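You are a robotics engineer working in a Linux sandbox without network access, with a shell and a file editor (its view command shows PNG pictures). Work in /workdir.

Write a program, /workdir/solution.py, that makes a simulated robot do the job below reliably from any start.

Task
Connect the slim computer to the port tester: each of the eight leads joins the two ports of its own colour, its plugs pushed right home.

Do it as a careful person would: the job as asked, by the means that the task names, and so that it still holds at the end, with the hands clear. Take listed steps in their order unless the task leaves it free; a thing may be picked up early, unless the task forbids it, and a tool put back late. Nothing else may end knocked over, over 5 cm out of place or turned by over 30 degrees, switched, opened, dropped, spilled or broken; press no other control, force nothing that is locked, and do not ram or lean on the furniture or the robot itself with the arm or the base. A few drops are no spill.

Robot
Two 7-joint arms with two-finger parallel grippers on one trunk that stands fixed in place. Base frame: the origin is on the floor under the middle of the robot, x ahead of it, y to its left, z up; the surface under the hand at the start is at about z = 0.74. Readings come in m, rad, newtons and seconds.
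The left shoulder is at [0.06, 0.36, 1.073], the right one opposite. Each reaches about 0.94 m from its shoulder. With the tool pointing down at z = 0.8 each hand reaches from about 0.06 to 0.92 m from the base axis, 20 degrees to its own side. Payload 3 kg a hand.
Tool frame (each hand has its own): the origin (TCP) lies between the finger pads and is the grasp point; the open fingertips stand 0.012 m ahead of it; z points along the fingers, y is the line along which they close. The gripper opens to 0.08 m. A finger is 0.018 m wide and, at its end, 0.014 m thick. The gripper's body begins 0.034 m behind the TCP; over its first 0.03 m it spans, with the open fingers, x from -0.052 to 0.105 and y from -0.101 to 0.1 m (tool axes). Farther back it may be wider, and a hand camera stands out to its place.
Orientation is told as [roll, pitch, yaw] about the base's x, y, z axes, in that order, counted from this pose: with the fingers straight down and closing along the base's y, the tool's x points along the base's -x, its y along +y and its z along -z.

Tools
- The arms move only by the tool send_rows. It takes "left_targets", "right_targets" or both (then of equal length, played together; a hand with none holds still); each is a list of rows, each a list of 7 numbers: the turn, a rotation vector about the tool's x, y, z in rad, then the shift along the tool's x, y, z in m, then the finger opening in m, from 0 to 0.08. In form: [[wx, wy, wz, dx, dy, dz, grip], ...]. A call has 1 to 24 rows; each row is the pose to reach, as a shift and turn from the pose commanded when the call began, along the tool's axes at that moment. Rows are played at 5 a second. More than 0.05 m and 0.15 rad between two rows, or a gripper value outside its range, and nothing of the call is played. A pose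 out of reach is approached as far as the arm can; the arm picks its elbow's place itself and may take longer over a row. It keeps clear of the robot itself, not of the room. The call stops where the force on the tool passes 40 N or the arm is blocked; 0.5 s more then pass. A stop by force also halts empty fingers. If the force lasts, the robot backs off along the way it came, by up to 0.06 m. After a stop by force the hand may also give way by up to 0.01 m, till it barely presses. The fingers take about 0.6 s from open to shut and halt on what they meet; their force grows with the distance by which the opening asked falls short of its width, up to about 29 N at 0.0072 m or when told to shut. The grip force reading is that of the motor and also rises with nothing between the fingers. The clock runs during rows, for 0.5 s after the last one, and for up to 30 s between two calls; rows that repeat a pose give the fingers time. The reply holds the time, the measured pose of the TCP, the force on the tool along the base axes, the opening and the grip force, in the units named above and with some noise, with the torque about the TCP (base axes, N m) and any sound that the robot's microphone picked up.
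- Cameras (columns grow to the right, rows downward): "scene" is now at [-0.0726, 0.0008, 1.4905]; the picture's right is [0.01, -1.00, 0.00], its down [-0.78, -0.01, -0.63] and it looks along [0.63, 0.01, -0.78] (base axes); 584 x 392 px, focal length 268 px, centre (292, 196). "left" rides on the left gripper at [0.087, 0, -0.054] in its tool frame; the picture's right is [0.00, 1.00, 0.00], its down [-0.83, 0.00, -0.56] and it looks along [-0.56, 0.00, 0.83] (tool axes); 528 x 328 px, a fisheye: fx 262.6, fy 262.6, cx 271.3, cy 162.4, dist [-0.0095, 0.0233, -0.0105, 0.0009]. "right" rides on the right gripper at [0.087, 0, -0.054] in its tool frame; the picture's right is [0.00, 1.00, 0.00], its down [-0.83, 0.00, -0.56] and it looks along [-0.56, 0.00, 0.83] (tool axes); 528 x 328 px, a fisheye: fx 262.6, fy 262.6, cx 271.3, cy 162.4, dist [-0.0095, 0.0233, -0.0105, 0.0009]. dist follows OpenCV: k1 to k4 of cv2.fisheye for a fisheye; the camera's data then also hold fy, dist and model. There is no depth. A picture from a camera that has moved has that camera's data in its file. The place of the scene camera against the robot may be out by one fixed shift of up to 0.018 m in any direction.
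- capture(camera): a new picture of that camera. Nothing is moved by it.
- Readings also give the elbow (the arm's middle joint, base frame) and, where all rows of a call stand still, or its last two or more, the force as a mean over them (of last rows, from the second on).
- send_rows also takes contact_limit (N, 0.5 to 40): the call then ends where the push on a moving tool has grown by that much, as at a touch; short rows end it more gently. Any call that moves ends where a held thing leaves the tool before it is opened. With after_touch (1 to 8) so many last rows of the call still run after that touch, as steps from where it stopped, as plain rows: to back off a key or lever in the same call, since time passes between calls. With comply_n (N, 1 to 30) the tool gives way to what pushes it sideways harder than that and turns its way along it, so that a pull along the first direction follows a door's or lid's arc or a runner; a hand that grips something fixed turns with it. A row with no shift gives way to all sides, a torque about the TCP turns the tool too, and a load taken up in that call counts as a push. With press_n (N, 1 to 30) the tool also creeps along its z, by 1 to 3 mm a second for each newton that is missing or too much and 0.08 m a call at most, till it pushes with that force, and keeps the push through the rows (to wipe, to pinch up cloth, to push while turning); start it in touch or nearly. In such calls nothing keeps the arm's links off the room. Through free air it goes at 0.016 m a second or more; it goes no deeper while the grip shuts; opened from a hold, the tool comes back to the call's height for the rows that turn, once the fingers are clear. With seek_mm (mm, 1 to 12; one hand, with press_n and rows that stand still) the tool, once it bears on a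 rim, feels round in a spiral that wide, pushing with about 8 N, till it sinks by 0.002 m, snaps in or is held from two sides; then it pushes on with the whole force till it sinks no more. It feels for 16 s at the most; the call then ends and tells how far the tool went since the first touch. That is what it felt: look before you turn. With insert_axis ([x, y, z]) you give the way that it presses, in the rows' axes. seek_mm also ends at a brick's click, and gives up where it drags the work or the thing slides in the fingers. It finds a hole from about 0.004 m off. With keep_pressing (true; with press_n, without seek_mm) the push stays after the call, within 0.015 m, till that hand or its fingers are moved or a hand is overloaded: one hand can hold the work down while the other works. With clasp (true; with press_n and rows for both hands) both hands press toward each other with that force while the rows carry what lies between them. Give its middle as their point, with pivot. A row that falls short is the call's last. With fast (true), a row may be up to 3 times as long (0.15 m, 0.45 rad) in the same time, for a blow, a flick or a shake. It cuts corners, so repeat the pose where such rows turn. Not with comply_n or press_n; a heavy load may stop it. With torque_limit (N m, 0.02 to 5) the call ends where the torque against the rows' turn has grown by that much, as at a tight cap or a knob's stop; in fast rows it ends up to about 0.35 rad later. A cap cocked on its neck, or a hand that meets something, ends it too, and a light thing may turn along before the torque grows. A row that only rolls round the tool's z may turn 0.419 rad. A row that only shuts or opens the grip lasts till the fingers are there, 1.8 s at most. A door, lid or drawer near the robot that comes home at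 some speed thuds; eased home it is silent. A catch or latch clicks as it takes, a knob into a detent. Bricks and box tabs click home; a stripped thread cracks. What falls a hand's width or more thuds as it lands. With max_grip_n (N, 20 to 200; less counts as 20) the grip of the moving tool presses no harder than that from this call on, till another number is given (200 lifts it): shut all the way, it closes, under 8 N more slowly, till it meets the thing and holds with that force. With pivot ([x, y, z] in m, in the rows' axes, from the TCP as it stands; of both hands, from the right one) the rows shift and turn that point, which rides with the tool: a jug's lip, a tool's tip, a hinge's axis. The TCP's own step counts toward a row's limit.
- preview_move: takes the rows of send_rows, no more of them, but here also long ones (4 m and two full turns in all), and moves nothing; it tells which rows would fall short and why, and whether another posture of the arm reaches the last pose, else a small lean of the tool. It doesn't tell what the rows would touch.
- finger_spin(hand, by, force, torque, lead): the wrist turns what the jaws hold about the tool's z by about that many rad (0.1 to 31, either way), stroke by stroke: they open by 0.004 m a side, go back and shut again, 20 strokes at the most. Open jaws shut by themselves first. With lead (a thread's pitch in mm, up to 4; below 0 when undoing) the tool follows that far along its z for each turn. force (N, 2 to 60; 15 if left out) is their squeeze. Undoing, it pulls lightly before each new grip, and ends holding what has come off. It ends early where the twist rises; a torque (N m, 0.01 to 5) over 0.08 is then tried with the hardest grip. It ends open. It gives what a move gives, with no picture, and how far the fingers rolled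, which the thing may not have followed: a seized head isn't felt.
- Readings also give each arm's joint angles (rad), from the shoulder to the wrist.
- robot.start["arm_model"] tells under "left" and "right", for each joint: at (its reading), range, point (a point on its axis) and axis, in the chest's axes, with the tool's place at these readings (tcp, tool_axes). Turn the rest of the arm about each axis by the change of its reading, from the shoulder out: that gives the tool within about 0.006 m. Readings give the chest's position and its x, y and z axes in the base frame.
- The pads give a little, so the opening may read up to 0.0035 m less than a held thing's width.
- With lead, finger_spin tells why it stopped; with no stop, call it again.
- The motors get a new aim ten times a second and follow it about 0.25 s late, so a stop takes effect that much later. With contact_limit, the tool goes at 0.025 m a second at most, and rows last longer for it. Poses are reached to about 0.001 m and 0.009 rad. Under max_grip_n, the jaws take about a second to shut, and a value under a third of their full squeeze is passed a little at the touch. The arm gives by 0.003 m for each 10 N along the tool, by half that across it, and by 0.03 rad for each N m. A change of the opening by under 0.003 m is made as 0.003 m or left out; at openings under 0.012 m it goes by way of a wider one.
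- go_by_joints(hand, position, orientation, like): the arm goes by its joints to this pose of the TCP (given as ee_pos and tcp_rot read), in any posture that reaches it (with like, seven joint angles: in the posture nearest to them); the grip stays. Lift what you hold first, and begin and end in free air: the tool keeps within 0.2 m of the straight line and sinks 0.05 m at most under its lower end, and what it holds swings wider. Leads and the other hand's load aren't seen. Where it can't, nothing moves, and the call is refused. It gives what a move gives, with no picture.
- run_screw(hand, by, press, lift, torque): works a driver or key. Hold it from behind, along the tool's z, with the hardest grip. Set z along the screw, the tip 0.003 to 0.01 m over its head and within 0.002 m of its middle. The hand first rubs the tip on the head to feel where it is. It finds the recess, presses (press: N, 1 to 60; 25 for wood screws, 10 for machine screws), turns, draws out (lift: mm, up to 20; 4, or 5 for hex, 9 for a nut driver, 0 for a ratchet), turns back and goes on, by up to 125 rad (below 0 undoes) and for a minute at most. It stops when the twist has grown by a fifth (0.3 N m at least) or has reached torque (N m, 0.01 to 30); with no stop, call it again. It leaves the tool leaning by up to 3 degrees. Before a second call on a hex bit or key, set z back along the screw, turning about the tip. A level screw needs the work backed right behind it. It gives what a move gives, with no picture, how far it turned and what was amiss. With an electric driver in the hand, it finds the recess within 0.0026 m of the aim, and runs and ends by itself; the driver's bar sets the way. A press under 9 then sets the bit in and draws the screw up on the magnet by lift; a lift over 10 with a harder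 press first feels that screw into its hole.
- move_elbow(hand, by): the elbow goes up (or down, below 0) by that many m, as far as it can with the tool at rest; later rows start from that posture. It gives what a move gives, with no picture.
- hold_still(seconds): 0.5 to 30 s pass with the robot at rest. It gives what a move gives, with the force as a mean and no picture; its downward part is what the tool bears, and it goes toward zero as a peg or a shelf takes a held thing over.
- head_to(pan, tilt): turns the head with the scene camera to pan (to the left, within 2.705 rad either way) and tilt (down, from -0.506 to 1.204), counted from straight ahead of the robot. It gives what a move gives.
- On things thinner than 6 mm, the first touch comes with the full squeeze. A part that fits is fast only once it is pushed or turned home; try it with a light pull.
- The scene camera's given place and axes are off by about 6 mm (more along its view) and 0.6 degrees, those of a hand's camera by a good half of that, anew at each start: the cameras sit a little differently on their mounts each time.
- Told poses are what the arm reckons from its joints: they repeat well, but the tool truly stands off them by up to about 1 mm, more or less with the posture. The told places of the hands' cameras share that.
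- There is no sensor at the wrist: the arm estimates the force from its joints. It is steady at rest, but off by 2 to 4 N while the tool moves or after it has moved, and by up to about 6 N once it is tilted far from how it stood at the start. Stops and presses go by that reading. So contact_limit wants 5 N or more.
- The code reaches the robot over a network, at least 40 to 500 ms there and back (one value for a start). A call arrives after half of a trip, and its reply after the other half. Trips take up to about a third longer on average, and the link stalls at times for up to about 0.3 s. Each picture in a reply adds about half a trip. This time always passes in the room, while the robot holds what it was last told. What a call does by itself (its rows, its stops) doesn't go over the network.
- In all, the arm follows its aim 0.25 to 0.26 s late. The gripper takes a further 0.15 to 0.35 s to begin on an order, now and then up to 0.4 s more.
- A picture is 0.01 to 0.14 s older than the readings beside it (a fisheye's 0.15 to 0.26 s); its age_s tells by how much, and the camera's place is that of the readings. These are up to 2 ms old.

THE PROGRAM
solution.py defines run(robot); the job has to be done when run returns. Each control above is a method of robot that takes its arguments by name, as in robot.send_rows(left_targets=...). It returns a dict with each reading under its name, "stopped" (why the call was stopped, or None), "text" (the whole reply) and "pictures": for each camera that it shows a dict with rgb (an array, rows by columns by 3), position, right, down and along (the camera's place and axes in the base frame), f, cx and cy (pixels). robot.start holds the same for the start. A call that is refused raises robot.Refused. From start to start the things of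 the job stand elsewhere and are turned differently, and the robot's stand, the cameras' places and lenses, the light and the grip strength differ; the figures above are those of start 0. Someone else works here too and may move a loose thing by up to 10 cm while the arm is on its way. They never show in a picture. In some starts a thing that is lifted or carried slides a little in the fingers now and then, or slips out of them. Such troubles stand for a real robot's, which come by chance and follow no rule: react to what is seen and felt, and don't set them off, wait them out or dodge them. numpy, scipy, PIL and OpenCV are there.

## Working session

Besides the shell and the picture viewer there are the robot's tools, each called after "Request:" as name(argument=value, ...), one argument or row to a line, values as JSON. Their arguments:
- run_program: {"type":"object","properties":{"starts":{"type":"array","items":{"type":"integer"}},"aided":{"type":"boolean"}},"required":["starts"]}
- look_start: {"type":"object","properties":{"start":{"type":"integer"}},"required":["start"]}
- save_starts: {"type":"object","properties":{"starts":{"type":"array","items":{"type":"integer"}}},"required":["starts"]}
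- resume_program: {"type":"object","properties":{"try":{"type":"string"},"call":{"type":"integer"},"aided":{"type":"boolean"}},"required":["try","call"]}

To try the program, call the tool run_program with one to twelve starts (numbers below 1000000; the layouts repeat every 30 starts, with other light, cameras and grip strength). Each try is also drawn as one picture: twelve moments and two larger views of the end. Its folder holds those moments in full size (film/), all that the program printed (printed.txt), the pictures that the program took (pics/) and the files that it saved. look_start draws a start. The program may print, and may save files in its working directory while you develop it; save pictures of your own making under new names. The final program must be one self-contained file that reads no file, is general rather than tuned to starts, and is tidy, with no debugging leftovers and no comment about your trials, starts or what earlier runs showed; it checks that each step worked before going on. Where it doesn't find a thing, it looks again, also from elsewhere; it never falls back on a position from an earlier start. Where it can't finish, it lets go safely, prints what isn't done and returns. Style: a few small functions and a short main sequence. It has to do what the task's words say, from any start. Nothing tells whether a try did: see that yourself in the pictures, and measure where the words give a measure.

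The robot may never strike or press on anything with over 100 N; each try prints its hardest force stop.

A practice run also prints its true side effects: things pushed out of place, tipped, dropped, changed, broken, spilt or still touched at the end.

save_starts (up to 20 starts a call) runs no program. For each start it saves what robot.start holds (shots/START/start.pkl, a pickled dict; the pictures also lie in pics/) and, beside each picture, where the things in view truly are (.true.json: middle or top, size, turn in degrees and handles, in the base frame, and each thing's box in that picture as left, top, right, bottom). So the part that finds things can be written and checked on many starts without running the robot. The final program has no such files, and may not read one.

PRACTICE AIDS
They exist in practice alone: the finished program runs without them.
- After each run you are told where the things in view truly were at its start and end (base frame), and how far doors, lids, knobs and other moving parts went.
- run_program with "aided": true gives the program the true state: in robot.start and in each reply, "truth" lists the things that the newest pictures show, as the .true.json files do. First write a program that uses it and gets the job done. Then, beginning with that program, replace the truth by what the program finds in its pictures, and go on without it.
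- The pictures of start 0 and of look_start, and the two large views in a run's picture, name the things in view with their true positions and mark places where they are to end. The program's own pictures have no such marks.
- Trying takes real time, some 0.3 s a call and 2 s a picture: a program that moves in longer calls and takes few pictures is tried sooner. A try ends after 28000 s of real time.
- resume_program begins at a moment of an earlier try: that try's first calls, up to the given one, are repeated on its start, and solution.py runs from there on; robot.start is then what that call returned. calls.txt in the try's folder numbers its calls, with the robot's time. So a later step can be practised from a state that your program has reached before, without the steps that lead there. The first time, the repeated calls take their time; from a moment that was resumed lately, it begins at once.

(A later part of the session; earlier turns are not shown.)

```bash
cd /workdir; cat dev/p1_core.py dev/p2_box.py dev/p3_plug.py
```

```text
"""Join a computer and a port tester with eight colour-coded leads.

Lengths are in metres and poses are 4 x 4 matrices in the base frame. A box's frame lies in
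the middle of its row of ports, x into the box and z up. A plug's frame lies on its shoulder
(where the body meets the metal tip), x toward the tip: when it is home, it is the port's frame.
"""
from collections import Counter, namedtuple

import cv2
import numpy as np
from scipy.ndimage import gaussian_filter1d, percentile_filter
from scipy.optimize import linear_sum_assignment
from scipy.spatial.transform import Rotation

TABLE, ROOM = 0.74, 0.44
PORT_HEIGHT, PORT_PITCH = 0.042, 0.03
BOX_WIDTH, BOX_DEPTH, TOP = 0.266, 0.16, 0.0301
PATCH_SIDE, PATCH_LOW, PATCH_HIGH, TAG_NEAR, TAG_FAR = 0.0136, -0.014, 0.023, 0.0032, 0.0223
RELIEF_WIDTH, CABLE, LEAD, SAG = 0.006, 0.004, 0.56, 1.1e-4
FINGER_THICK, FINGER_WIDE, FINGER_TIP, OPEN = 0.014, 0.018, 0.012, 0.08

Kind = namedtuple("Kind", "tint width height body tip round")
KINDS = {
    "black": Kind((0.34, 0.33, 0.33), 0.012, 0.012, 0.030, 0.010, True),
    "red": Kind((1.34, 0.42, 0.38), 0.020, 0.011, 0.028, 0.009, False),
    "blue": Kind((0.38, 0.63, 1.23), 0.016, 0.009, 0.028, 0.009, False),
    "white": Kind((1.55, 1.49, 1.41), 0.016, 0.009, 0.028, 0.009, False),
    "yellow": Kind((1.62, 1.32, 0.31), 0.015, 0.013, 0.025, 0.014, False),
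    "green": Kind((0.58, 1.16, 0.52), 0.010, 0.010, 0.026, 0.014, True),
    "pink": Kind((1.52, 0.98, 1.14), 0.010, 0.010, 0.026, 0.014, True),
    "orange": Kind((1.53, 0.80, 0.32), 0.010, 0.010, 0.026, 0.014, True),
}
COLOURS = list(KINDS)
FINGERS_DOWN = np.diag([-1.0, 1.0, -1.0, 1.0])


# ---------------------------------------------------------------- geometry

def pose(x=0.0, y=0.0, z=0.0, roll=0.0, pitch=0.0, yaw=0.0):
    m = np.eye(4)
    m[:3, :3] = Rotation.from_euler("xyz", [roll, pitch, yaw]).as_matrix()
    m[:3, 3] = x, y, z
    return m


def twist(change):
    """The pose of a shift (three numbers) and a rotation vector (three more)."""
    m = np.eye(4)
    m[:3, :3] = cv2.Rodrigues(np.array(change[3:], float))[0]
    m[:3, 3] = change[:3]
    return m


def between(a, b):
    """The shift and rotation vector that lead from pose a to pose b, in a's axes."""
    m = np.linalg.inv(a) @ b
    return np.r_[m[:3, 3], Rotation.from_matrix(m[:3, :3]).as_rotvec()]


def place(frame, points):
    return np.asarray(points, float) @ frame[:3, :3].T + frame[:3, 3]


def local(frame, points):
    return (np.asarray(points, float) - frame[:3, 3]) @ frame[:3, :3]


def angles(frame):
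    return Rotation.from_matrix(frame[:3, :3]).as_euler("xyz")


def heading(frame):
    return np.arctan2(frame[1, 0], frame[0, 0])


def level(frame):
    return pose(*frame[:3, 3], yaw=heading(frame))


def raised(frame, height):
    return pose(z=height) @ frame


def apart(a, b):
    """The distance of two frames along the table."""
    return np.linalg.norm(a[:2, 3] - b[:2, 3])


def grid(xs, ys, zs):
    return np.stack(np.meshgrid(xs, ys, zs, indexing="ij"), -1).reshape(-1, 3)


def solve(misfit, spread, start=None, rounds=4):
    """Robust least squares for parameters that are expected within +-spread of zero."""
    spread = np.asarray(spread, float)
    x = np.zeros(len(spread)) if start is None else start / spread
    for _ in range(rounds):
        r = misfit(x * spread)
        slope = np.stack([(misfit((x + e) * spread) - r) * 1e3 for e in np.eye(len(x)) * 1e-3], 1)
        weighted = slope / (1 + (r / 2) ** 2)[:, None]
        x = x - np.linalg.solve(slope.T @ weighted + np.eye(len(x)), weighted.T @ r + x)
    return x * spread


# ---------------------------------------------------------------- pictures

class View:
    """A hand camera's picture; `mount` corrects the told place of the camera."""

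    def __init__(self, picture, mount):
        self.lens = picture
        self.rgb = picture["rgb"].astype(np.float32)
        axes = np.array([picture["right"], picture["down"], picture["along"]]).T
        self.told = pose(*picture["position"])
        self.told[:3, :3] = Rotation.from_matrix(axes).as_matrix()
        self.frame = self.told @ twist(mount)
        self.hidden = np.zeros(self.rgb.shape[:2], np.uint8)

    def project(self, points):
        p, k = local(self.frame, points), self.lens["dist"]
        r = np.hypot(p[..., 0], p[..., 1]) + 1e-12
        t = np.arctan2(r, p[..., 2])
        gain = t * np.polyval([k[3], k[2], k[1], k[0], 1], t * t) / r
        focal, centre = [self.lens["f"], self.lens["fy"]], [self.lens["cx"], self.lens["cy"]]
        return p[..., :2] * gain[..., None] * focal + centre

    def shows(self, pixels):
        height, width = self.rgb.shape[:2]
        u, v = pixels[..., 0], pixels[..., 1]
        inside_lens = np.hypot(u - self.lens["cx"], v - self.lens["cy"]) < 1.03 * self.lens["f"]
        return inside_lens & (u > 2) & (u < width - 3) & (v > 2) & (v < height - 3)

    def hide(self, frame, xs, ys, zs):
        """Mark what a cuboid covers."""
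        for low, high in zip(ys[:-1], ys[1:]):
            corners = self.project(place(frame, grid(xs, [low, high], zs)))
            cv2.fillConvexPoly(self.hidden, cv2.convexHull(np.int32(np.round(corners))), 1)

    def sample(self, pixels):
        rows = pixels.reshape(len(pixels), -1, 2).astype(np.float32)
        return cv2.remap(self.rgb, rows, None, cv2.INTER_CUBIC).reshape(*pixels.shape[:-1], 3)

    def colour_at(self, points):
        return self.sample(self.project(points))


def ramp(value, zero, one):
    return np.clip((value - zero) / (one - zero), 0, 1)


def chroma(rgb):
    """Hue and saturation as the angle and length of a complex number."""
    return np.asarray(rgb, np.float32) @ np.exp(2j * np.pi / 3 * np.arange(3)).astype(np.complex64)


def likeness(rgb, grey):
    """How much each pixel looks like each lead's colour, given the table's grey."""
    seen = rgb / grey
    tints = np.array([kind.tint for kind in KINDS.values()], np.float32)
    shade = np.clip(seen.max(-1, keepdims=True) / 0.9, 0.45, 1)
    share = chroma(seen)[..., None] / chroma(tints) / shade
    like = ramp(abs(np.angle(share)), 0.27, 0.14) * ramp(abs(share), 0.15, 0.75)
    white = np.minimum(KINDS["white"].tint[0], 255 / grey[..., 0]).clip(1.08) - 1
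    dull = ramp(abs(chroma(seen)) / (seen.mean(-1) + 0.3), 0.22, 0.14)
    like[..., COLOURS.index("white")] = dull * ramp((seen[..., 0] - 1) / white, 0.25, 0.7)
    like[..., COLOURS.index("black")] = dull * ramp(seen.mean(-1), 0.62, 0.42)
    return like.astype(np.float32)


def table_grey(rgb):
    """The commonest dull colour among the given pixels."""
    rgb = rgb.reshape(-1, 3)
    dull = rgb[(np.ptp(rgb, axis=1) < 0.3 * rgb.max(1)) & (rgb.max(1) > 45)]
    return np.median(dull, 0) if len(dull) else np.full(3, 128, np.float32)


# ---------------------------------------------------------------- the two boxes

SLOTS = np.array([(0, (3.5 - slot) * PORT_PITCH, 0) for slot in range(8)])
ON_PATCH = grid([0], [-0.009, 0.009], [-0.009, 0.008, 0.018])
ON_TAG = grid([0.008, 0.018], [-0.009, 0.009], [TOP])
OFF_PATCH = np.array([(0, 0, -0.02), (0, 0, 0.027), (0.028, 0, TOP)])
LOOSE_BOX, KNOWN_BOX = [3e-3, 3e-3, 3e-3, 5e-3, 5e-3, 0.02], [3e-3, 3e-3, 1e-3, 3e-3, 1e-3, 0.02]
BOX_VIEWS = [(-0.05, 0, 0.13), (-0.03, 0, 0.06), (-0.06, -0.02, 0.07, 0, 0, 0.7), (-0.06, 0.02, 0.07, 0, 0, -0.7),
             (-0.05, 0, 0.09, 0, -0.4), (-0.06, 0, 0.09, 0.45, -0.1), (-0.06, 0, 0.09, -0.45, -0.1)]


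def spot_box(view, near, wide=False):
    """The frame of the row of eight coloured patches near a frame, and how many it matched."""
    grey = table_grey(view.rgb[20:200])
    like = np.delete(likeness(view.rgb, grey), COLOURS.index("white"), -1)
    like = cv2.GaussianBlur(like, (0, 0), 1.5)
    marks = SLOTS[:, None] + np.vstack([ON_PATCH, ON_TAG, OFF_PATCH])
    weights = np.r_[np.full(10, 1 / 10), np.full(3, -1 / 5)].astype(np.float32)
    for reach, turn, count in [(0.16, 0.28, 73)] * wide + [(0.016, 0.09, 13), (0.004, 0.02, 7)]:
        shifts = grid(np.linspace(-reach, reach, count), np.linspace(-reach, reach, count // 2 + 1), [0])
        best = (-np.inf, near)
        for yaw in np.linspace(-turn, turn, 9):
            frame = near @ pose(yaw=yaw)
            pixels = view.project(place(frame, shifts[:, None, None] + marks))
            u, v = (np.where(view.shows(pixels), pixels[..., i] + 0.5, 0).astype(int) for i in (0, 1))
            score = np.einsum("nspc,p->nsc", like[v, u], weights).max(1).sum(1)
            if score.max() > best[0]:
                best = (score.max(), frame @ pose(*shifts[score.argmax()]))
        near = best[1]
    return near, best[0]


def patch_rims():
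    """Points on the borders of the patches on a box's face and top, each with its way out, its way along and a point inside."""
    rims = []
    for corner, up, length in ((np.array([0, 0, PATCH_LOW]), np.array([0, 0, 1]), PATCH_HIGH - PATCH_LOW),
                               (np.array([TAG_NEAR, 0, TOP]), np.array([1, 0, 0]), TAG_FAR - TAG_NEAR)):
        left, inside = np.array([0, 1, 0]), corner + up * (length - 0.006)
        for side in (1, -1):
            rims += [(corner + side * PATCH_SIDE * left + at * up, side * left, up, inside) for at in np.arange(0.003, length - 0.002, 0.006)]
            rims += [(corner + (side > 0) * length * up + at * left, side * up, left, inside) for at in np.linspace(-0.01, 0.01, 5)]
    return (np.array(rims) + SLOTS[:, None, None] * [[1], [0], [0], [1]]).reshape(-1, 4, 3).transpose(1, 0, 2)


def patch_edges(view, box, reach):
    """Points on the patches' borders (box frame), with the pixel and the normal seen for each."""
    points, outward, along, inside = patch_rims()
    pixels = view.project(place(box, points))
    along = view.project(place(box, points + 1e-3 * along)) - pixels
    normals = along[:, ::-1] * (1, -1) / np.linalg.norm(along, axis=1, keepdims=True)
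    normals *= np.sign(((view.project(place(box, points + 1e-3 * outward)) - pixels) * normals).sum(1))[:, None]
    inside = np.median(view.colour_at(place(box, inside[:, None] + grid([0], [-0.008, 0, 0.008], [0]))), 1)
    steps = np.arange(-reach - 2, reach + 2.1, 0.25)
    profile = view.sample(pixels[:, None] + steps[:, None] * normals[:, None])
    unlike = np.linalg.norm(profile - inside[:, None], axis=2)
    rise = gaussian_filter1d(unlike, 2.5, order=1)
    leaves_patch = unlike[:, :-16] < 0.45 * unlike[:, 16:]
    peak = (rise[:, 8:-8] * leaves_patch * np.exp(-(steps[8:-8] / reach) ** 2)).argmax(1) + 8
    before, top, after = (rise[np.arange(len(peak)), peak + i] for i in (-1, 0, 1))
    offset = steps[peak] + 0.125 * (before - after) / np.minimum(before - 2 * top + after, -1e-6)
    good = view.shows(pixels) & (top > 1.2) & (top >= np.maximum(before, after)) & (abs(offset) < reach)
    return points[good], (pixels + offset[:, None] * normals)[good], normals[good]


def edge_misfit(view, box, edges):
    points, pixels, normals = edges
    return ((view.project(place(box, points)) - pixels) * normals).sum(1) / 0.25


def fit_box(view, box, spread):
    """The box's frame fitted to one view, and how many edge points bear it out."""
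    for reach in (6, 3, 2):
        edges = patch_edges(view, box, reach)
        box = box @ twist(solve(lambda x: edge_misfit(view, box @ twist(x), edges) * 2 / reach, spread))
    return box, int((abs(edge_misfit(view, box, edges)) < 2.5).sum())


def calibrate(views, boxes):
    """The camera's mount and the box's frame that agree with all the views of it."""
    edges = [patch_edges(view, box, 2) for view, box in zip(views, boxes)]
    guess = pose(*boxes[0][:2, 3], TABLE + PORT_HEIGHT, yaw=heading(boxes[0]))

    def misfit(x):
        for view in views:
            view.frame = view.told @ twist(x[:6])
        return np.concatenate([edge_misfit(v, guess @ twist(x[6:]), e) for v, e in zip(views, edges)])

    x = None
    for noise in (60, 20, 6):
        x = solve(lambda x: misfit(x) / noise, [4e-3, 4e-3, 4e-3] + [7e-3] * 3 + [0.01, 0.01, 3e-3, 0.01, 0.02, 0.05], x)
    return x[:6], guess @ twist(x[6:]), np.median(abs(misfit(x))) * 0.25


def port_colours(view, box):
    """Which colour each of the eight ports has, and how badly the colours match."""
    seen = np.median(view.colour_at(place(box, SLOTS[:, None] + np.vstack([ON_PATCH[2::3], ON_TAG]))), 1).clip(1)
    tints = np.array([kind.tint for kind in KINDS.values()])
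    seen, tints = (np.log(c / c.mean(0) + 0.1) for c in (seen, tints))
    unlike = ((seen[:, None] - tints) ** 2).sum(2)
    slots, colours = linear_sum_assignment(unlike)
    return [COLOURS[i] for i in colours], unlike[slots, colours].sum()


def agreement(view, box, order):
    """How well the ports show these colours in this order, from 0 to 1."""
    rgb = view.colour_at(place(box, SLOTS[:, None] + np.vstack([ON_PATCH, ON_TAG])))
    like = likeness(rgb, table_grey(view.rgb[20:200]))
    return np.median([like[slot, :, COLOURS.index(colour)].mean() for slot, colour in enumerate(order)])


def locate_box(view, near, order=None, wide=False):
    """The box's frame and its support, from a rough frame. The colours settle which port is which."""
    near = spot_box(view, near, wide)[0]
    fits = [fit_box(view, near @ pose(y=slots * PORT_PITCH), LOOSE_BOX) for slots in (-1, 0, 1)]
    return max(fits, key=lambda fit: agreement(view, fit[0], order) if order else -port_colours(view, fit[0])[1])
# ---------------------------------------------------------------- the leads

Plug = namedtuple("Plug", "colour frame score")


class Plan:
    """The table from straight above, each spot from the nearest view: what colour of lead lies where."""

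    def __init__(self, views, frame, xs, ys, step):
        self.frame = pose(*frame[:2, 3], TABLE + 0.007, yaw=heading(frame))
        self.step, self.corner = step, np.array([xs[0], ys[0]])
        xs, ys = np.arange(*xs, step), np.arange(*ys, step)
        self.points = place(self.frame, grid(xs, ys, [0])).reshape(len(xs), -1, 3)
        self.rgb = np.zeros(self.points.shape, np.float32); self.sum = 1e-30  # dbg
        likes, nearness = zip(*map(self.redraw, views))
        self.seen = np.float32(sum(nearness) > 0)
        self.like = sum(like * near[..., None] for like, near in zip(likes, nearness)) / (sum(nearness) + 1e-30)[..., None]
        disc = cv2.getStructuringElement(cv2.MORPH_ELLIPSE, (round(0.007 / step),) * 2)
        self.thick = cv2.morphologyEx(self.like, cv2.MORPH_OPEN, disc)

    def redraw(self, view):
        pixels = view.project(self.points)
        seen = view.shows(pixels)
        u, v = pixels[seen].T.astype(int)
        seen[seen] = view.hidden[v, u] == 0
        rgb = np.clip(view.sample(pixels), 0, 255)
        away = np.linalg.norm(self.points[..., :2] - view.frame[:2, 3], axis=2)
        grey = table_grey(rgb[seen & (away < 0.25)])
        light = np.where(seen & (abs(chroma(rgb / grey)) < 0.06), rgb[..., 0] / grey[0], 1)
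        sparse = percentile_filter(light[::8, ::8], 65, 13).clip(0.7, 1.3)
        light = cv2.resize(cv2.blur(sparse, (5, 5)), light.shape[::-1])
        w = (seen * np.exp(-away / 0.015))[..., None]; self.rgb = self.rgb + w * rgb; self.sum = self.sum + w  # dbg
        return likeness(rgb, light[..., None] * grey), np.float32(seen * np.exp(-away / 0.015))

    def cells(self, points):
        return ((local(self.frame, points)[..., 1::-1] - self.corner[::-1]) / self.step).astype(np.float32)

    def mark(self, plug):
        """Enter a plug's metal tip, which has no colour of its own, among the thick things."""
        kind, outline = KINDS[plug.colour], np.zeros(self.seen.shape, np.uint8)
        corners = place(plug.frame, grid([-0.005, kind.tip], np.array([-0.5, 0.5]) * (kind.width - 0.004), [0]))
        cv2.fillConvexPoly(outline, cv2.convexHull(np.int32(self.cells(corners))), 1)
        self.thick[outline > 0, COLOURS.index(plug.colour)] = 1

    def read(self, layer, points):
        cells = self.cells(points)
        found = cv2.remap(layer, cells.reshape(len(cells), -1, 2), None, cv2.INTER_LINEAR)
        return found.reshape(points.shape[:-1] + layer.shape[2:])

    def foreign(self, layer, colour, points):
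        """How much a layer shows of the other colours at these points."""
        return np.delete(self.read(layer, points), COLOURS.index(colour), -1).max(-1)

    def shows(self, plug):
        around = place(plug.frame, grid([-0.025, -0.012, 0.002], [-0.004, 0.004], [0]))
        return self.read(self.seen, around).min() > 0.5


def match_plug(plan, colour, middle):
    """The plug that best explains a thick spot of its colour."""
    kind, layer = KINDS[colour], np.ascontiguousarray(plan.like[..., COLOURS.index(colour)])
    xs, half = np.linspace(-kind.body / 2 + 0.002, kind.body / 2 - 0.002, 6), kind.width / 2
    body = grid(xs, np.linspace(0.002 - half, half - 0.002, 3), [0])
    flanks = grid(xs, [-half - 0.005, half + 0.005], [0])
    ahead = grid(kind.body / 2 + np.array([0.005, 0.012, 0.019]), [-0.003, 0, 0.003], [0])
    shoulders = grid(-kind.body / 2 - np.array([0.012, 0.018]), [-0.007, 0.007], [0])
    cable = grid(-kind.body / 2 - np.array([0.008, 0.016, 0.024, 0.032]), [-0.002, 0, 0.002], [0])
    best = Plug(colour, pose(*middle), -1)
    for yaws, reach in ((np.arange(0, 6.28, 0.2), 0.01), (np.linspace(-0.12, 0.12, 9), 0.002)):
        frames = np.array([best.frame @ pose(yaw=yaw) for yaw in yaws])
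        shifts = grid(np.linspace(-reach, reach, 9), np.linspace(-0.002, 0.002, 3), [0])

        def found(marks):
            points = np.einsum("fij,spj->fspi", frames[:, :3, :3], shifts[:, None] + marks) + best.frame[:3, 3]
            return plan.read(layer, points)

        trail = found(cable).reshape(len(yaws), -1, 4, 3).max(-1).mean(-1)
        score = (found(body).mean(-1) + 0.5 * trail - found(flanks).mean(-1)
                 - 0.7 * found(ahead).mean(-1) - 0.5 * found(shoulders).mean(-1))
        i, j = np.unravel_index(score.argmax(), score.shape)
        best = Plug(colour, frames[i] @ pose(*shifts[j]), float(score[i, j]))
    frame = best.frame @ pose(kind.body / 2)
    frame[2, 3] = TABLE + kind.height / 2
    return best._replace(frame=frame)


def find_plugs(plan, colours):
    plugs, cells = [], round(0.03 / plan.step)
    for colour in colours:
        thick = cv2.GaussianBlur(plan.like[..., COLOURS.index(colour)], (0, 0), 0.004 / plan.step)
        for _ in range(12):
            row, column = np.unravel_index(thick.argmax(), thick.shape)
            if thick[row, column] < 0.45:
                break
            plugs.append(match_plug(plan, colour, plan.points[row, column]))
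            cv2.circle(thick, (int(column), int(row)), cells, 0, -1)
    return [plug for plug in plugs if plug.score > 0.6 and plan.shows(plug)]


def plug_corners(kind):
    """The corners of a plug's body: a cylinder or a cuboid, with bevelled edges."""
    if kind.round:
        ring = np.exp(1j * np.arange(16) * np.pi / 8) * kind.width / 2
        return np.array([(x, at.real, at.imag) for x in (-0.0003, 0.0003 - kind.body) for at in ring])
    half = np.array([kind.body, kind.width, kind.height]) / 2
    signs = grid(*[[-1, 1]] * 3)
    return (signs[:, None] * (half - 0.0012 * (1 - np.eye(3)))).reshape(-1, 3) - (kind.body / 2, 0, 0)


def plug_edges(view, plug, reach):
    """Points on the outline of a plug's body (its frame), with the pixel and the normal seen for each."""
    kind = KINDS[plug.colour]
    corners = plug_corners(kind)
    flat = view.project(place(plug.frame, corners))
    ring = cv2.convexHull(np.float32(flat), returnPoints=False)[:, 0]
    ring = np.r_[ring, ring[0]]
    lengths = np.r_[0, np.linalg.norm(np.diff(flat[ring], axis=0), axis=1).cumsum()]
    marks = np.arange(0.5, 64) / 64 * lengths[-1]
    points = np.stack([np.interp(marks, lengths, corners[ring, i]) for i in range(3)], 1)
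    along = np.diff(flat[ring], axis=0)[np.searchsorted(lengths, marks) - 1]
    normals = along[:, ::-1] * (1, -1) / np.linalg.norm(along, axis=1, keepdims=True)
    pixels = view.project(place(plug.frame, points))
    normals *= np.sign(((pixels - flat.mean(0)) * normals).sum(1))[:, None]
    steps = np.arange(-reach, reach + 0.1, 0.25)
    profile = view.sample(pixels[:, None] + steps[:, None] * normals[:, None])
    around = view.colour_at(place(plug.frame, grid(np.linspace(-0.06, 0.03, 12), np.linspace(-0.05, 0.05, 12), [0])))
    light = (profile / table_grey(around)).mean(-1)
    body = {"black": -1.5 * light.clip(0, 0.8), "white": 2 * np.log(light.clip(0.7))}.get(plug.colour)
    if body is None:
        body = likeness(profile, table_grey(around))[..., COLOURS.index(plug.colour)]
    fall = np.maximum(-gaussian_filter1d(body, 2, order=1, mode="nearest"), 1e-6)
    offset = fall ** 4 @ steps / (fall ** 4).sum(1)
    beside_relief = (points[:, 0] > 0.0013 - kind.body) | (abs(points[:, 1]) > 0.0045)
    good = (fall.max(1) > 0.025) & (abs(offset) < 0.8 * reach) & beside_relief
    return points[good], (pixels + offset[:, None] * normals)[good], normals[good]


def fit_plug(views, plug):
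    """The plug, flat or on its edge, fitted to its outline in several views; its score is the share of the outline found."""
    kind = KINDS[plug.colour]
    guesses = [pose(0.002), pose(-0.004)] + [pose(z=(kind.width - kind.height) / 2, roll=np.pi / 2)] * (not kind.round)
    return max((fit_outline(views, plug._replace(frame=plug.frame @ guess)) for guess in guesses), key=lambda fit: fit.score)


def fit_outline(views, plug):
    spread = [3e-3, 3e-3, 2e-3, 1e-4 if KINDS[plug.colour].round else 0.08, 0.06, 0.1, 0.5]
    guess, change = plug.frame, np.zeros(7)
    for reach in (8, 6, 4, 3):
        edges = [plug_edges(view, plug, reach) for view in views]

        def misfit(x):
            return np.concatenate([edge_misfit(v, guess @ twist(x[:6]), e) + 4 * (x[6] - 0.45) for v, e in zip(views, edges)]) / reach

        change = solve(misfit, spread, change, rounds=3)
        found = (abs(misfit(change)) < 1.5).sum() / 64 / len(views)
        plug = Plug(plug.colour, guess @ twist(change[:6]), found - 0.1 * abs(change[6]))
    return plug


def on_edge(plug):
    return abs(plug.frame[2, 1]) > 0.7


def standing_height(plug):
    return KINDS[plug.colour].width if on_edge(plug) else KINDS[plug.colour].height
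```

```bash
cd /workdir; cat dev/p4_hand.py dev/p5_look.py dev/p6_ways.py
```

```text
# ---------------------------------------------------------------- the hands

POSTURE = [-0.7, -0.3, 0.8, 2.3, 0.35, 0.9, -0.3]
HULL = np.vstack([grid([-0.016, 0.016], np.linspace(-0.095, 0.095, 13), [0.033]),
                  grid([-0.025, 0.025], np.linspace(-0.103, 0.103, 13), [0.052]),
                  grid([-0.032, 0.032], np.linspace(-0.103, 0.103, 13), [0.075]),
                  grid([-0.088, -0.05, 0.03, 0.054], [-0.024, 0, 0.024], [0.044]),
                  grid([-0.107], [-0.024, 0, 0.024], [0.062]),
                  grid([-0.01, 0.01], [-0.027, 0.027], [-0.012, 0.005]), grid([-0.01, 0.01], [-0.04, 0.04], [0.02])])


class Hand:
    """One arm with its camera and its box. Its frame has x ahead of the camera and z up the hand."""

    def __init__(self, robot, side):
        self.robot, self.side, self.out = robot, side, 1 if side == "left" else -1
        self.shoulder = pose(*robot.start["arm_model"][side]["point"][0])
        self.other, self.mount, self.box, self.order, self.home = None, np.zeros(6), None, [], set()
        self.grip, self.held, self.heard, self.tries = OPEN, None, "", Counter()
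        self.read(robot.start)
        self.aim, self.yaw = self.tool, heading(self.tool)

    def read(self, reply):
        self.tool = pose(*reply[f"{self.side}_ee_pos"], *reply[f"{self.side}_tcp_rot"])
        self.force = np.array(reply[f"{self.side}_wrist_force"])
        self.width, self.joints = reply[f"{self.side}_width"], np.array(reply[f"{self.side}_joint angles"])
        self.heard += "".join(line for line in reply["text"].splitlines() if line.startswith("heard"))

    def bearing(self, frame):
        """The direction from the shoulder to a pose."""
        ahead, aside = frame[:2, 3] - self.shoulder[:2, 3]
        return np.arctan2(aside, ahead)

    def numbers(self, frame, last_yaw=0.0):
        """A pose as six numbers, with the yaw counted so that the wrist gets there from the last one."""
        roll, pitch, yaw = angles(frame)
        yaws = yaw + 2 * np.pi * np.arange(-1, 2)
        strain = np.maximum(abs(self.out * (yaws - self.bearing(frame)) + 0.6) - 2.9, 0)
        return np.array([*frame[:3, 3], roll, pitch, yaws[np.argmin(abs(yaws - last_yaw) + 12 * strain)]])

    def rows(self, frames):
        changes = [between(self.aim @ FINGERS_DOWN, frame @ FINGERS_DOWN) for frame in frames]
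        return [[*map(float, change[3:]), *map(float, change[:3]), float(self.grip)] for change in changes]

    def played(self, frames, reply):
        """Take in the reply to these poses; tell whether the hand went all the way."""
        self.read(reply)
        short = f"{self.side} hand out of reach" in reply["text"] and np.linalg.norm(between(frames[-1], self.tool)) > 0.003
        self.aim = self.tool if reply["stopped"] or short else frames[-1]
        self.yaw = np.unwrap([self.yaw, *map(heading, frames), heading(self.aim)])[-1]
        return not (reply["stopped"] or short)

    def go(self, *frames, **how):
        return move({self: frames}, **how)

    def reach(self, goal):
        """Go to a pose in free air and take out what the arm misses it by."""
        arrived = self.go(goal, step=0.02, rest=1)
        miss = between(self.aim, self.tool)
        if arrived and (np.linalg.norm(miss[:3]) > 0.0009 or np.linalg.norm(miss[3:]) > 0.012):
            self.aim = self.aim @ twist(0.7 * miss)
            arrived = self.go(goal, rest=1)
        return arrived

        self.grip = opening
        return self.go(self.aim, rest=3)

    def above(self, height):
        """The present pose, at least so high over the table."""
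        return raised(self.aim, max(TABLE + height - self.aim[2, 3], 0))

    def look(self):
        view = View(self.robot.capture(camera=self.side)["pictures"][self.side], self.mount)
        for side in (1, -1):
            span = side * (self.width / 2 + np.array([-0.002, FINGER_THICK + 0.003]))
            view.hide(self.tool, [-0.011, 0.011], span, [-FINGER_TIP - 0.002, 0.01])
            view.hide(self.tool, [-0.011, 0.011], span + side * 0.012, [0.006, 0.04])
        return view

    def port(self, colour):
        return self.box @ pose(*SLOTS[self.order.index(colour)])

    def middle(self):
        """The frame on the table between the two boxes' faces."""
        return pose(*(self.box[:2, 3] + self.other.box[:2, 3]) / 2, TABLE, yaw=(heading(self.box) + heading(self.other.box)) / 2)

    def off_shoulder(self, frame, least=0.28):
        """The pose, moved ahead if the arm cannot fold that far."""
        ahead, aside = frame[:2, 3] - self.shoulder[:2, 3]
        return pose(max(np.sqrt(max(least ** 2 - aside ** 2, 0)) - ahead, 0)) @ frame

    def fits(self, frame, margin=0.0):
        """Whether the hand can stand at a pose, clear of the boxes, their plugs and the things at the sides."""
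        hull = place(frame, HULL)
        for hand in (self, self.other):
            x, y, z = local(hand.box, hull).T
            if ((x > -0.002 - margin) & (x < BOX_DEPTH) & (abs(y) < BOX_WIDTH / 2 + 0.003 + margin) & (z < TOP + 0.003)).any():
                return False
            for colour in hand.home:
                aside = abs(y - SLOTS[hand.order.index(colour), 1])
                if ((x > -0.034 - margin) & (x < 0) & (aside < 0.016 + margin) & (z < KINDS[colour].height / 2 + 0.001)).any():
                    return False
        within = abs(local(self.middle(), hull)[:, 1]).max() < ROOM + 0.04 - margin
        return within and 0.225 + margin < apart(frame, self.shoulder) < 0.79 - margin


def move(routes, step=0.045, rest=0, **limits):
    """Take each hand through its poses, all in step; tell whether they got there."""
    hands = list(routes)
    tracks = {hand: [np.r_[hand.aim[:3, 3], angles(hand.aim)[:2], hand.yaw]] for hand in hands}
    for goals in zip(*routes.values()):
        legs = {hand: hand.numbers(goal, tracks[hand][-1][5]) - tracks[hand][-1] for hand, goal in zip(hands, goals)}
        count = max(int(max(np.linalg.norm(leg[:3]) / step, abs(leg[3:]).sum() / 0.14)) + 1 for leg in legs.values())
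        for hand, leg in legs.items():
            tracks[hand] += [tracks[hand][-1] + leg * (i + 1) / count for i in range(count)]
    tracks = {hand: [pose(*at) for at in track[1:] + track[-1:] * rest] for hand, track in tracks.items()}
    for first in range(0, len(tracks[hands[0]]), 22):
        parts = {hand: track[first:first + 22] for hand, track in tracks.items()}
        reply = hands[0].robot.send_rows(**{f"{h.side}_targets": h.rows(part) for h, part in parts.items()}, **limits)
        if not all([hand.played(part, reply) for hand, part in parts.items()]):
            return False
    return True


def park(*hands):
    """Take the hands out of the way, and the arms back to their usual posture."""
    spots = {hand: pose(0.48, hand.out * 0.5, TABLE + 0.28) for hand in hands}
    move({hand: [hand.above(0.2), spot] for hand, spot in spots.items()})
    for hand, spot in spots.items():
        if abs(hand.joints - POSTURE).max() > 0.9:
            hand.read(hand.robot.go_by_joints(hand=hand.side, position=spot[:3, 3].tolist(), orientation=[0, 0, 0], like=POSTURE))
            hand.aim, hand.yaw = hand.tool, heading(hand.tool)


def study_box(hand, first_look):
    """Find the hand's box, read its colours and calibrate the camera on it."""
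    hand.go(first_look, rest=2)
    box, score = spot_box(hand.look(), pose(*first_look[:2, 3] + (0.12, 0), TABLE + PORT_HEIGHT), wide=True)
    if score < 3 or hand.out * box[1, 3] < 0:
        return False
    views, boxes, order = [], [], None
    for stand in BOX_VIEWS:
        hand.go(level(box) @ pose(*stand), rest=2)
        views.append(hand.look())
        boxes.append(locate_box(views[-1], boxes[0] if boxes else box, order)[0])
        box = pose(*boxes[0][:2, 3], TABLE + PORT_HEIGHT, yaw=heading(boxes[0]))
        order = port_colours(views[0], boxes[0])[0]
    hand.go(hand.above(0.2))
    mount, box, error = calibrate(views, boxes)
    note(hand.side, round(score, 1), "".join(c[:3] for c in order), np.round(mount * 1000, 1), hand.numbers(box), round(error, 2), [round(float(agreement(v, box, order)), 1) for v in views])  # dbg
    if error < 0.45 and agreement(views[0], box, order) > 0.3 and abs(box[2, 3] - TABLE - PORT_HEIGHT) < 0.01:
        hand.mount, hand.box, hand.order = mount, box, order
    return hand.box is not None


def follow_box(hand, view):
    """Bring the box's frame up to date; tell whether the view shows the box."""
    box, support = fit_box(view, hand.box, KNOWN_BOX)
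    if support < 90 or agreement(view, box, hand.order) < 0.25:
        box, support = locate_box(view, hand.box, hand.order, wide=True)
    note("box", hand.side, support, np.round(between(hand.box, box) * 1000, 1), round(float(agreement(view, box, hand.order)), 2))  # dbg
    if support < 70 or agreement(view, box, hand.order) < 0.25:
        return False
    hand.box = box
    return True
# ---------------------------------------------------------------- looking at the table

def table_plan(hand, views, frame, xs, ys, step):
    """A plan of the table and the plugs on it, leaving out the boxes and what is plugged into them."""
    for view in views:
        for owner in (hand, hand.other):
            view.hide(owner.box, [-0.002, BOX_DEPTH], np.linspace(-0.5, 0.5, 5) * BOX_WIDTH, [0.003 - PORT_HEIGHT, TOP])
            for colour in owner.home:
                view.hide(owner.port(colour), [-0.04, 0], np.array([-0.5, 0.5]) * (KINDS[colour].width + 0.003), [-0.007, 0.007])
    plan = Plan(views, frame, xs, ys, step)
    plugs = sorted(find_plugs(plan, COLOURS), key=lambda plug: -plug.score)
    plugs = [plug for plug in plugs if abs(local(hand.middle(), plug.frame[:3, 3])[1]) < ROOM + 0.02]
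    for plug in plugs:
        plan.mark(plug)
    dump_plan(plan, plugs)  # dbg
    return plan, plugs


def port_is_empty(hand, view, colour):
    kind = KINDS[colour]
    back = grid(np.linspace(0.003 - kind.body, -0.01, 4), [-0.002, 0, 0.002], [kind.height / 2 - 0.002])
    grey = table_grey(view.rgb[20:200]) * (0.8 if colour == "black" else 1)
    seen = likeness(view.colour_at(place(hand.port(colour), back)), grey)[:, COLOURS.index(colour)].mean()
    if seen < 0.6: note("EMPTY?", hand.side, colour, seen)  # dbg
    return seen < 0.25


def survey(hands):
    """Look over the whole table with both hands."""
    views = []
    for back in (0.19, 0.03):
        spots = {hand: hand.middle() @ pose(-back, hand.out * 0.25, 0.17, pitch=0.35) for hand in hands}
        for hand in hands:
            hand.grip = OPEN
        move({hand: [hand.above(0.15), spot] for hand, spot in spots.items()}, rest=2)
        views += [hand.look() for hand in hands]
    for hand, view in zip(hands, views[2:]):
        if follow_box(hand, view):
            hand.home -= {colour for colour in hand.home if port_is_empty(hand, view, colour)}
    return table_plan(hands[0], views, hands[0].middle(), (-0.37, 0.1), (-ROOM - 0.05, ROOM + 0.05), 0.001)


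def examine(hand, plug):
    """Look at a plug from close by, from two sides: its exact pose and a plan of what lies round it."""
    spot, views = pose(*plug.frame[:2, 3], TABLE + 0.1, yaw=heading(plug.frame)), []
    stand = spot @ (pose(-0.045, yaw=np.pi) if np.cos(heading(spot) - hand.bearing(spot)) < -0.7 else pose(0.03))
    for side in (-1, 1):
        hand.go(hand.off_shoulder(stand @ pose(0, side * 0.06, pitch=0.3)), rest=2)
        note("   joints", hand.joints)  # dbg
        views.append(hand.look())
    plan, plugs = table_plan(hand, views, spot, (-0.13, 0.06), (-0.08, 0.08), 0.0007)
    for seen in plugs:
        if seen.colour == plug.colour and apart(seen.frame, spot) < 0.045:
            return settled(fit_plug(views, seen), plan), plan
    return None, plan


def settled(plug, plan):
    """The plug, laid level on the table unless it is seen to rest on something."""
    kind, half = KINDS[plug.colour], standing_height(plug) / 2
    ends = place(plug.frame, [(0, 0, 0), (-kind.body, 0, 0)])[:, 2] - TABLE - half
    beneath = place(level(plug.frame), grid(np.arange(-0.055, kind.tip, 0.002), np.linspace(-1, 1, 12) * (kind.width / 2 + 0.003), [0]))
    note("fit", plug.colour, round(plug.score, 2), plug.frame[:3, 3], angles(plug.frame), round(crowding(plan, plug.colour, beneath), 1), np.round(ends * 1000, 1))  # dbg
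    if ends.max() > (0.002 if crowding(plan, plug.colour, beneath) > 0.3 else 0.005):
        return plug
    return plug._replace(frame=pose(*plug.frame[:2, 3], TABLE + half, roll=on_edge(plug) * np.pi / 2, yaw=heading(plug.frame)))


def crowding(plan, colour, points):
    """0 where no other lead lies at these points, 1 for a cable and 3 for a plug."""
    plugs, cables = (np.sort(plan.foreign(layer, colour, points))[-6:].mean() for layer in (plan.thick, plan.like))
    return float(2 * ramp(plugs, 0.25, 0.6) + ramp(cables, 0.25, 0.6))
# ---------------------------------------------------------------- ways to get at a plug

Way = namedtuple("Way", "deed cost frame width end", defaults=(None, None))


def grasp_at(plan, plug, back, pitch):
    """The grasp so far behind a plug's shoulder; it costs more where the fingers come down on other leads."""
    kind = KINDS[plug.colour]
    width = kind.width if back < kind.body + FINGER_WIDE / 2 else RELIEF_WIDTH
    x, y, z = place(plug.frame, (-back, 0, 0))
    beside = width / 2 + np.linspace(0.002, FINGER_THICK + 0.005, 12)
    crowd = crowding(plan, plug.colour, place(level(plug.frame), grid(np.linspace(-0.011, 0.011, 12) - back, np.r_[-beside, beside], [0])))
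    tips = max(z - standing_height(plug) / 2 + 0.0015, min(TABLE + CABLE, z - 0.0017) if crowd > 0.3 else 0)
    z = tips + FINGER_TIP * np.cos(pitch) + FINGER_WIDE / 2 * np.sin(pitch)
    return Way("move", crowd + 0.6 * pitch, pose(x, y, z, pitch=pitch, yaw=heading(plug.frame)), width)


def has_wide_neighbour(hand, colour):
    """Whether a plug that is home leaves no room for a finger beside this one's body."""
    beside = [KINDS[other].width for other in hand.home if abs(hand.order.index(other) - hand.order.index(colour)) == 1]
    return PORT_PITCH - (KINDS[colour].width + max(beside, default=0)) / 2 < FINGER_THICK + 0.0008


def grasps(hand, plan, plug):
    """The grasps that the hand has room for: to insert the plug with, or only to move it."""
    body, by_relief = KINDS[plug.colour].body, has_wide_neighbour(hand, plug.colour)
    backs = [body - 0.005, body - 0.009, body - 0.001, body - 0.012, body + 0.002, 0.006, -0.002, body + FINGER_WIDE / 2 + 0.002]
    for rank, back in enumerate(backs):
        options = (grasp_at(plan, plug, back, pitch) for pitch in (0, 0.17, 0.34, 0.5))
        way = next((way for way in options if hand.fits(way.frame)), None)
        if way:
            pitch, on_relief = angles(way.frame)[1] - angles(plug.frame)[1], way.width == RELIEF_WIDTH
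            yield way._replace(cost=way.cost + 0.03 * rank + 1.2 + on_relief)
            most = 0.12 if on_relief else -1 if by_relief else min((back - 0.013) / 0.024, 0.4)
            if -0.35 < pitch < most and not beside_box(hand, plug):
                yield way._replace(deed="insert", cost=way.cost + 0.03 * rank + 0.3 * (on_relief and not by_relief) + 2.5 * on_edge(plug))


def nearest_box(hand, plug):
    return level(min(hand.box, hand.other.box, key=lambda box: apart(box, plug.frame)))


def beside_box(hand, plug):
    """Whether a plug lies so far back that its lead passes under a box."""
    return local(nearest_box(hand, plug), place(plug.frame, (-0.04, 0, 0)))[0] > -0.005


def rakes(hand, plan, plug):
    """The strokes of the fingertips that draw a plug away from a box, if it lies too near one to be grasped."""
    kind, box = KINDS[plug.colour], nearest_box(hand, plug)
    held = pose(*place(plug.frame, (-0.03, 0, 0))[:2], TABLE + 0.0135, yaw=heading(plug.frame))
    clear = [length for length in np.arange(0, 0.16, 0.005) if hand.fits(pose(*-length * box[:3, 0]) @ held, 0.004)]
    if not clear or clear[0] == 0 or beside_box(hand, plug):
        return
    far_side = local(box, place(plug.frame, grid([-0.036, 0], [-kind.width / 2, kind.width / 2], [0])))[:, 0].max()
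    ahead, side, _ = local(box, place(plug.frame, (-0.02, 0, 0)))
    lane = grid(np.arange(ahead - clear[0] - 0.035, far_side + 0.025, 0.002), side + np.linspace(-0.02, 0.035, 14) * hand.out, [0])
    crowd, on_top = crowding(plan, plug.colour, place(box, lane)), standing_height(plug) - 0.002
    for cost, near_edge, height in ((0.8, far_side + 0.004, 0.005), (1.0, far_side + 0.001, 0.005), (1.3, ahead - 0.003, on_top),
                                    (1.4, ahead - 0.009, on_top), (1.5, ahead - 0.014, on_top)):
        starts = (box @ pose(near_edge, side, TABLE + height - box[2, 3], pitch=pitch) @ pose(FINGER_WIDE / 2, 0, FINGER_TIP) for pitch in (0, -0.2, -0.4))
        start = next(filter(hand.fits, starts), None)
        if start is not None:
            yield Way("rake", cost + crowd, start, end=pose(*-(clear[0] + 0.022) * box[:3, 0]) @ start)


def best_way(hand, plug, near, whole, barred=False):
    """The cheapest way to deal with a plug; a deed grows dearer each time it is tried."""
    ways = [way for way in (*grasps(hand, near, plug), *rakes(hand, whole, plug)) if not (barred and way.deed == "insert")]
    ways = [way._replace(cost=way.cost + 0.8 * hand.tries[plug.colour, way.deed]) for way in ways]
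    return min(ways, key=lambda way: way.cost, default=None)


def free_spot(hand, plan, plug, other_end):
    """A place on the table where a plug has room round it, can be grasped and is within its lead's reach."""
    spots = place(hand.middle(), grid(np.arange(-0.29, -0.035, 0.005), hand.out * np.arange(0.1, 0.4, 0.01), [0]))
    facing = pose(yaw=heading(hand.middle()) + hand.out * np.pi / 2)
    worth = -0.05 * np.linalg.norm(spots - plug.frame[:3, 3], axis=1)
    for layer, enough, length in ((plan.like, 0.03, 0.04), (plan.thick, 0.04, 0.04), (plan.thick, 0.015, 0.14)):
        taken = (np.delete(layer, COLOURS.index(plug.colour), -1).max(-1) > 0.4) | (plan.seen == 0)
        room = cv2.distanceTransform(np.uint8(~taken), cv2.DIST_L2, 3) * plan.step
        worth += plan.read(room, spots[:, None] + place(facing, grid(-np.arange(0, length + 0.01, 0.02), [0], [0]))).min(1).clip(0, enough)
    slack = LEAD - 0.03 if plug.colour in hand.other.home else LEAD + 0.05
    span = np.linalg.norm(spots - other_end[:3, 3], axis=1)
    worth -= 0.5 * (span - slack).clip(0) + 0.15 * (apart(plug.frame, other_end) - span).clip(0)
    spots = (pose(*spot) @ facing for spot in spots[np.argsort(-worth)])
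    return next((spot for spot in spots if hand.fits(spot @ pose(-0.035, 0, 0.013), 0.012)), plug.frame)
```

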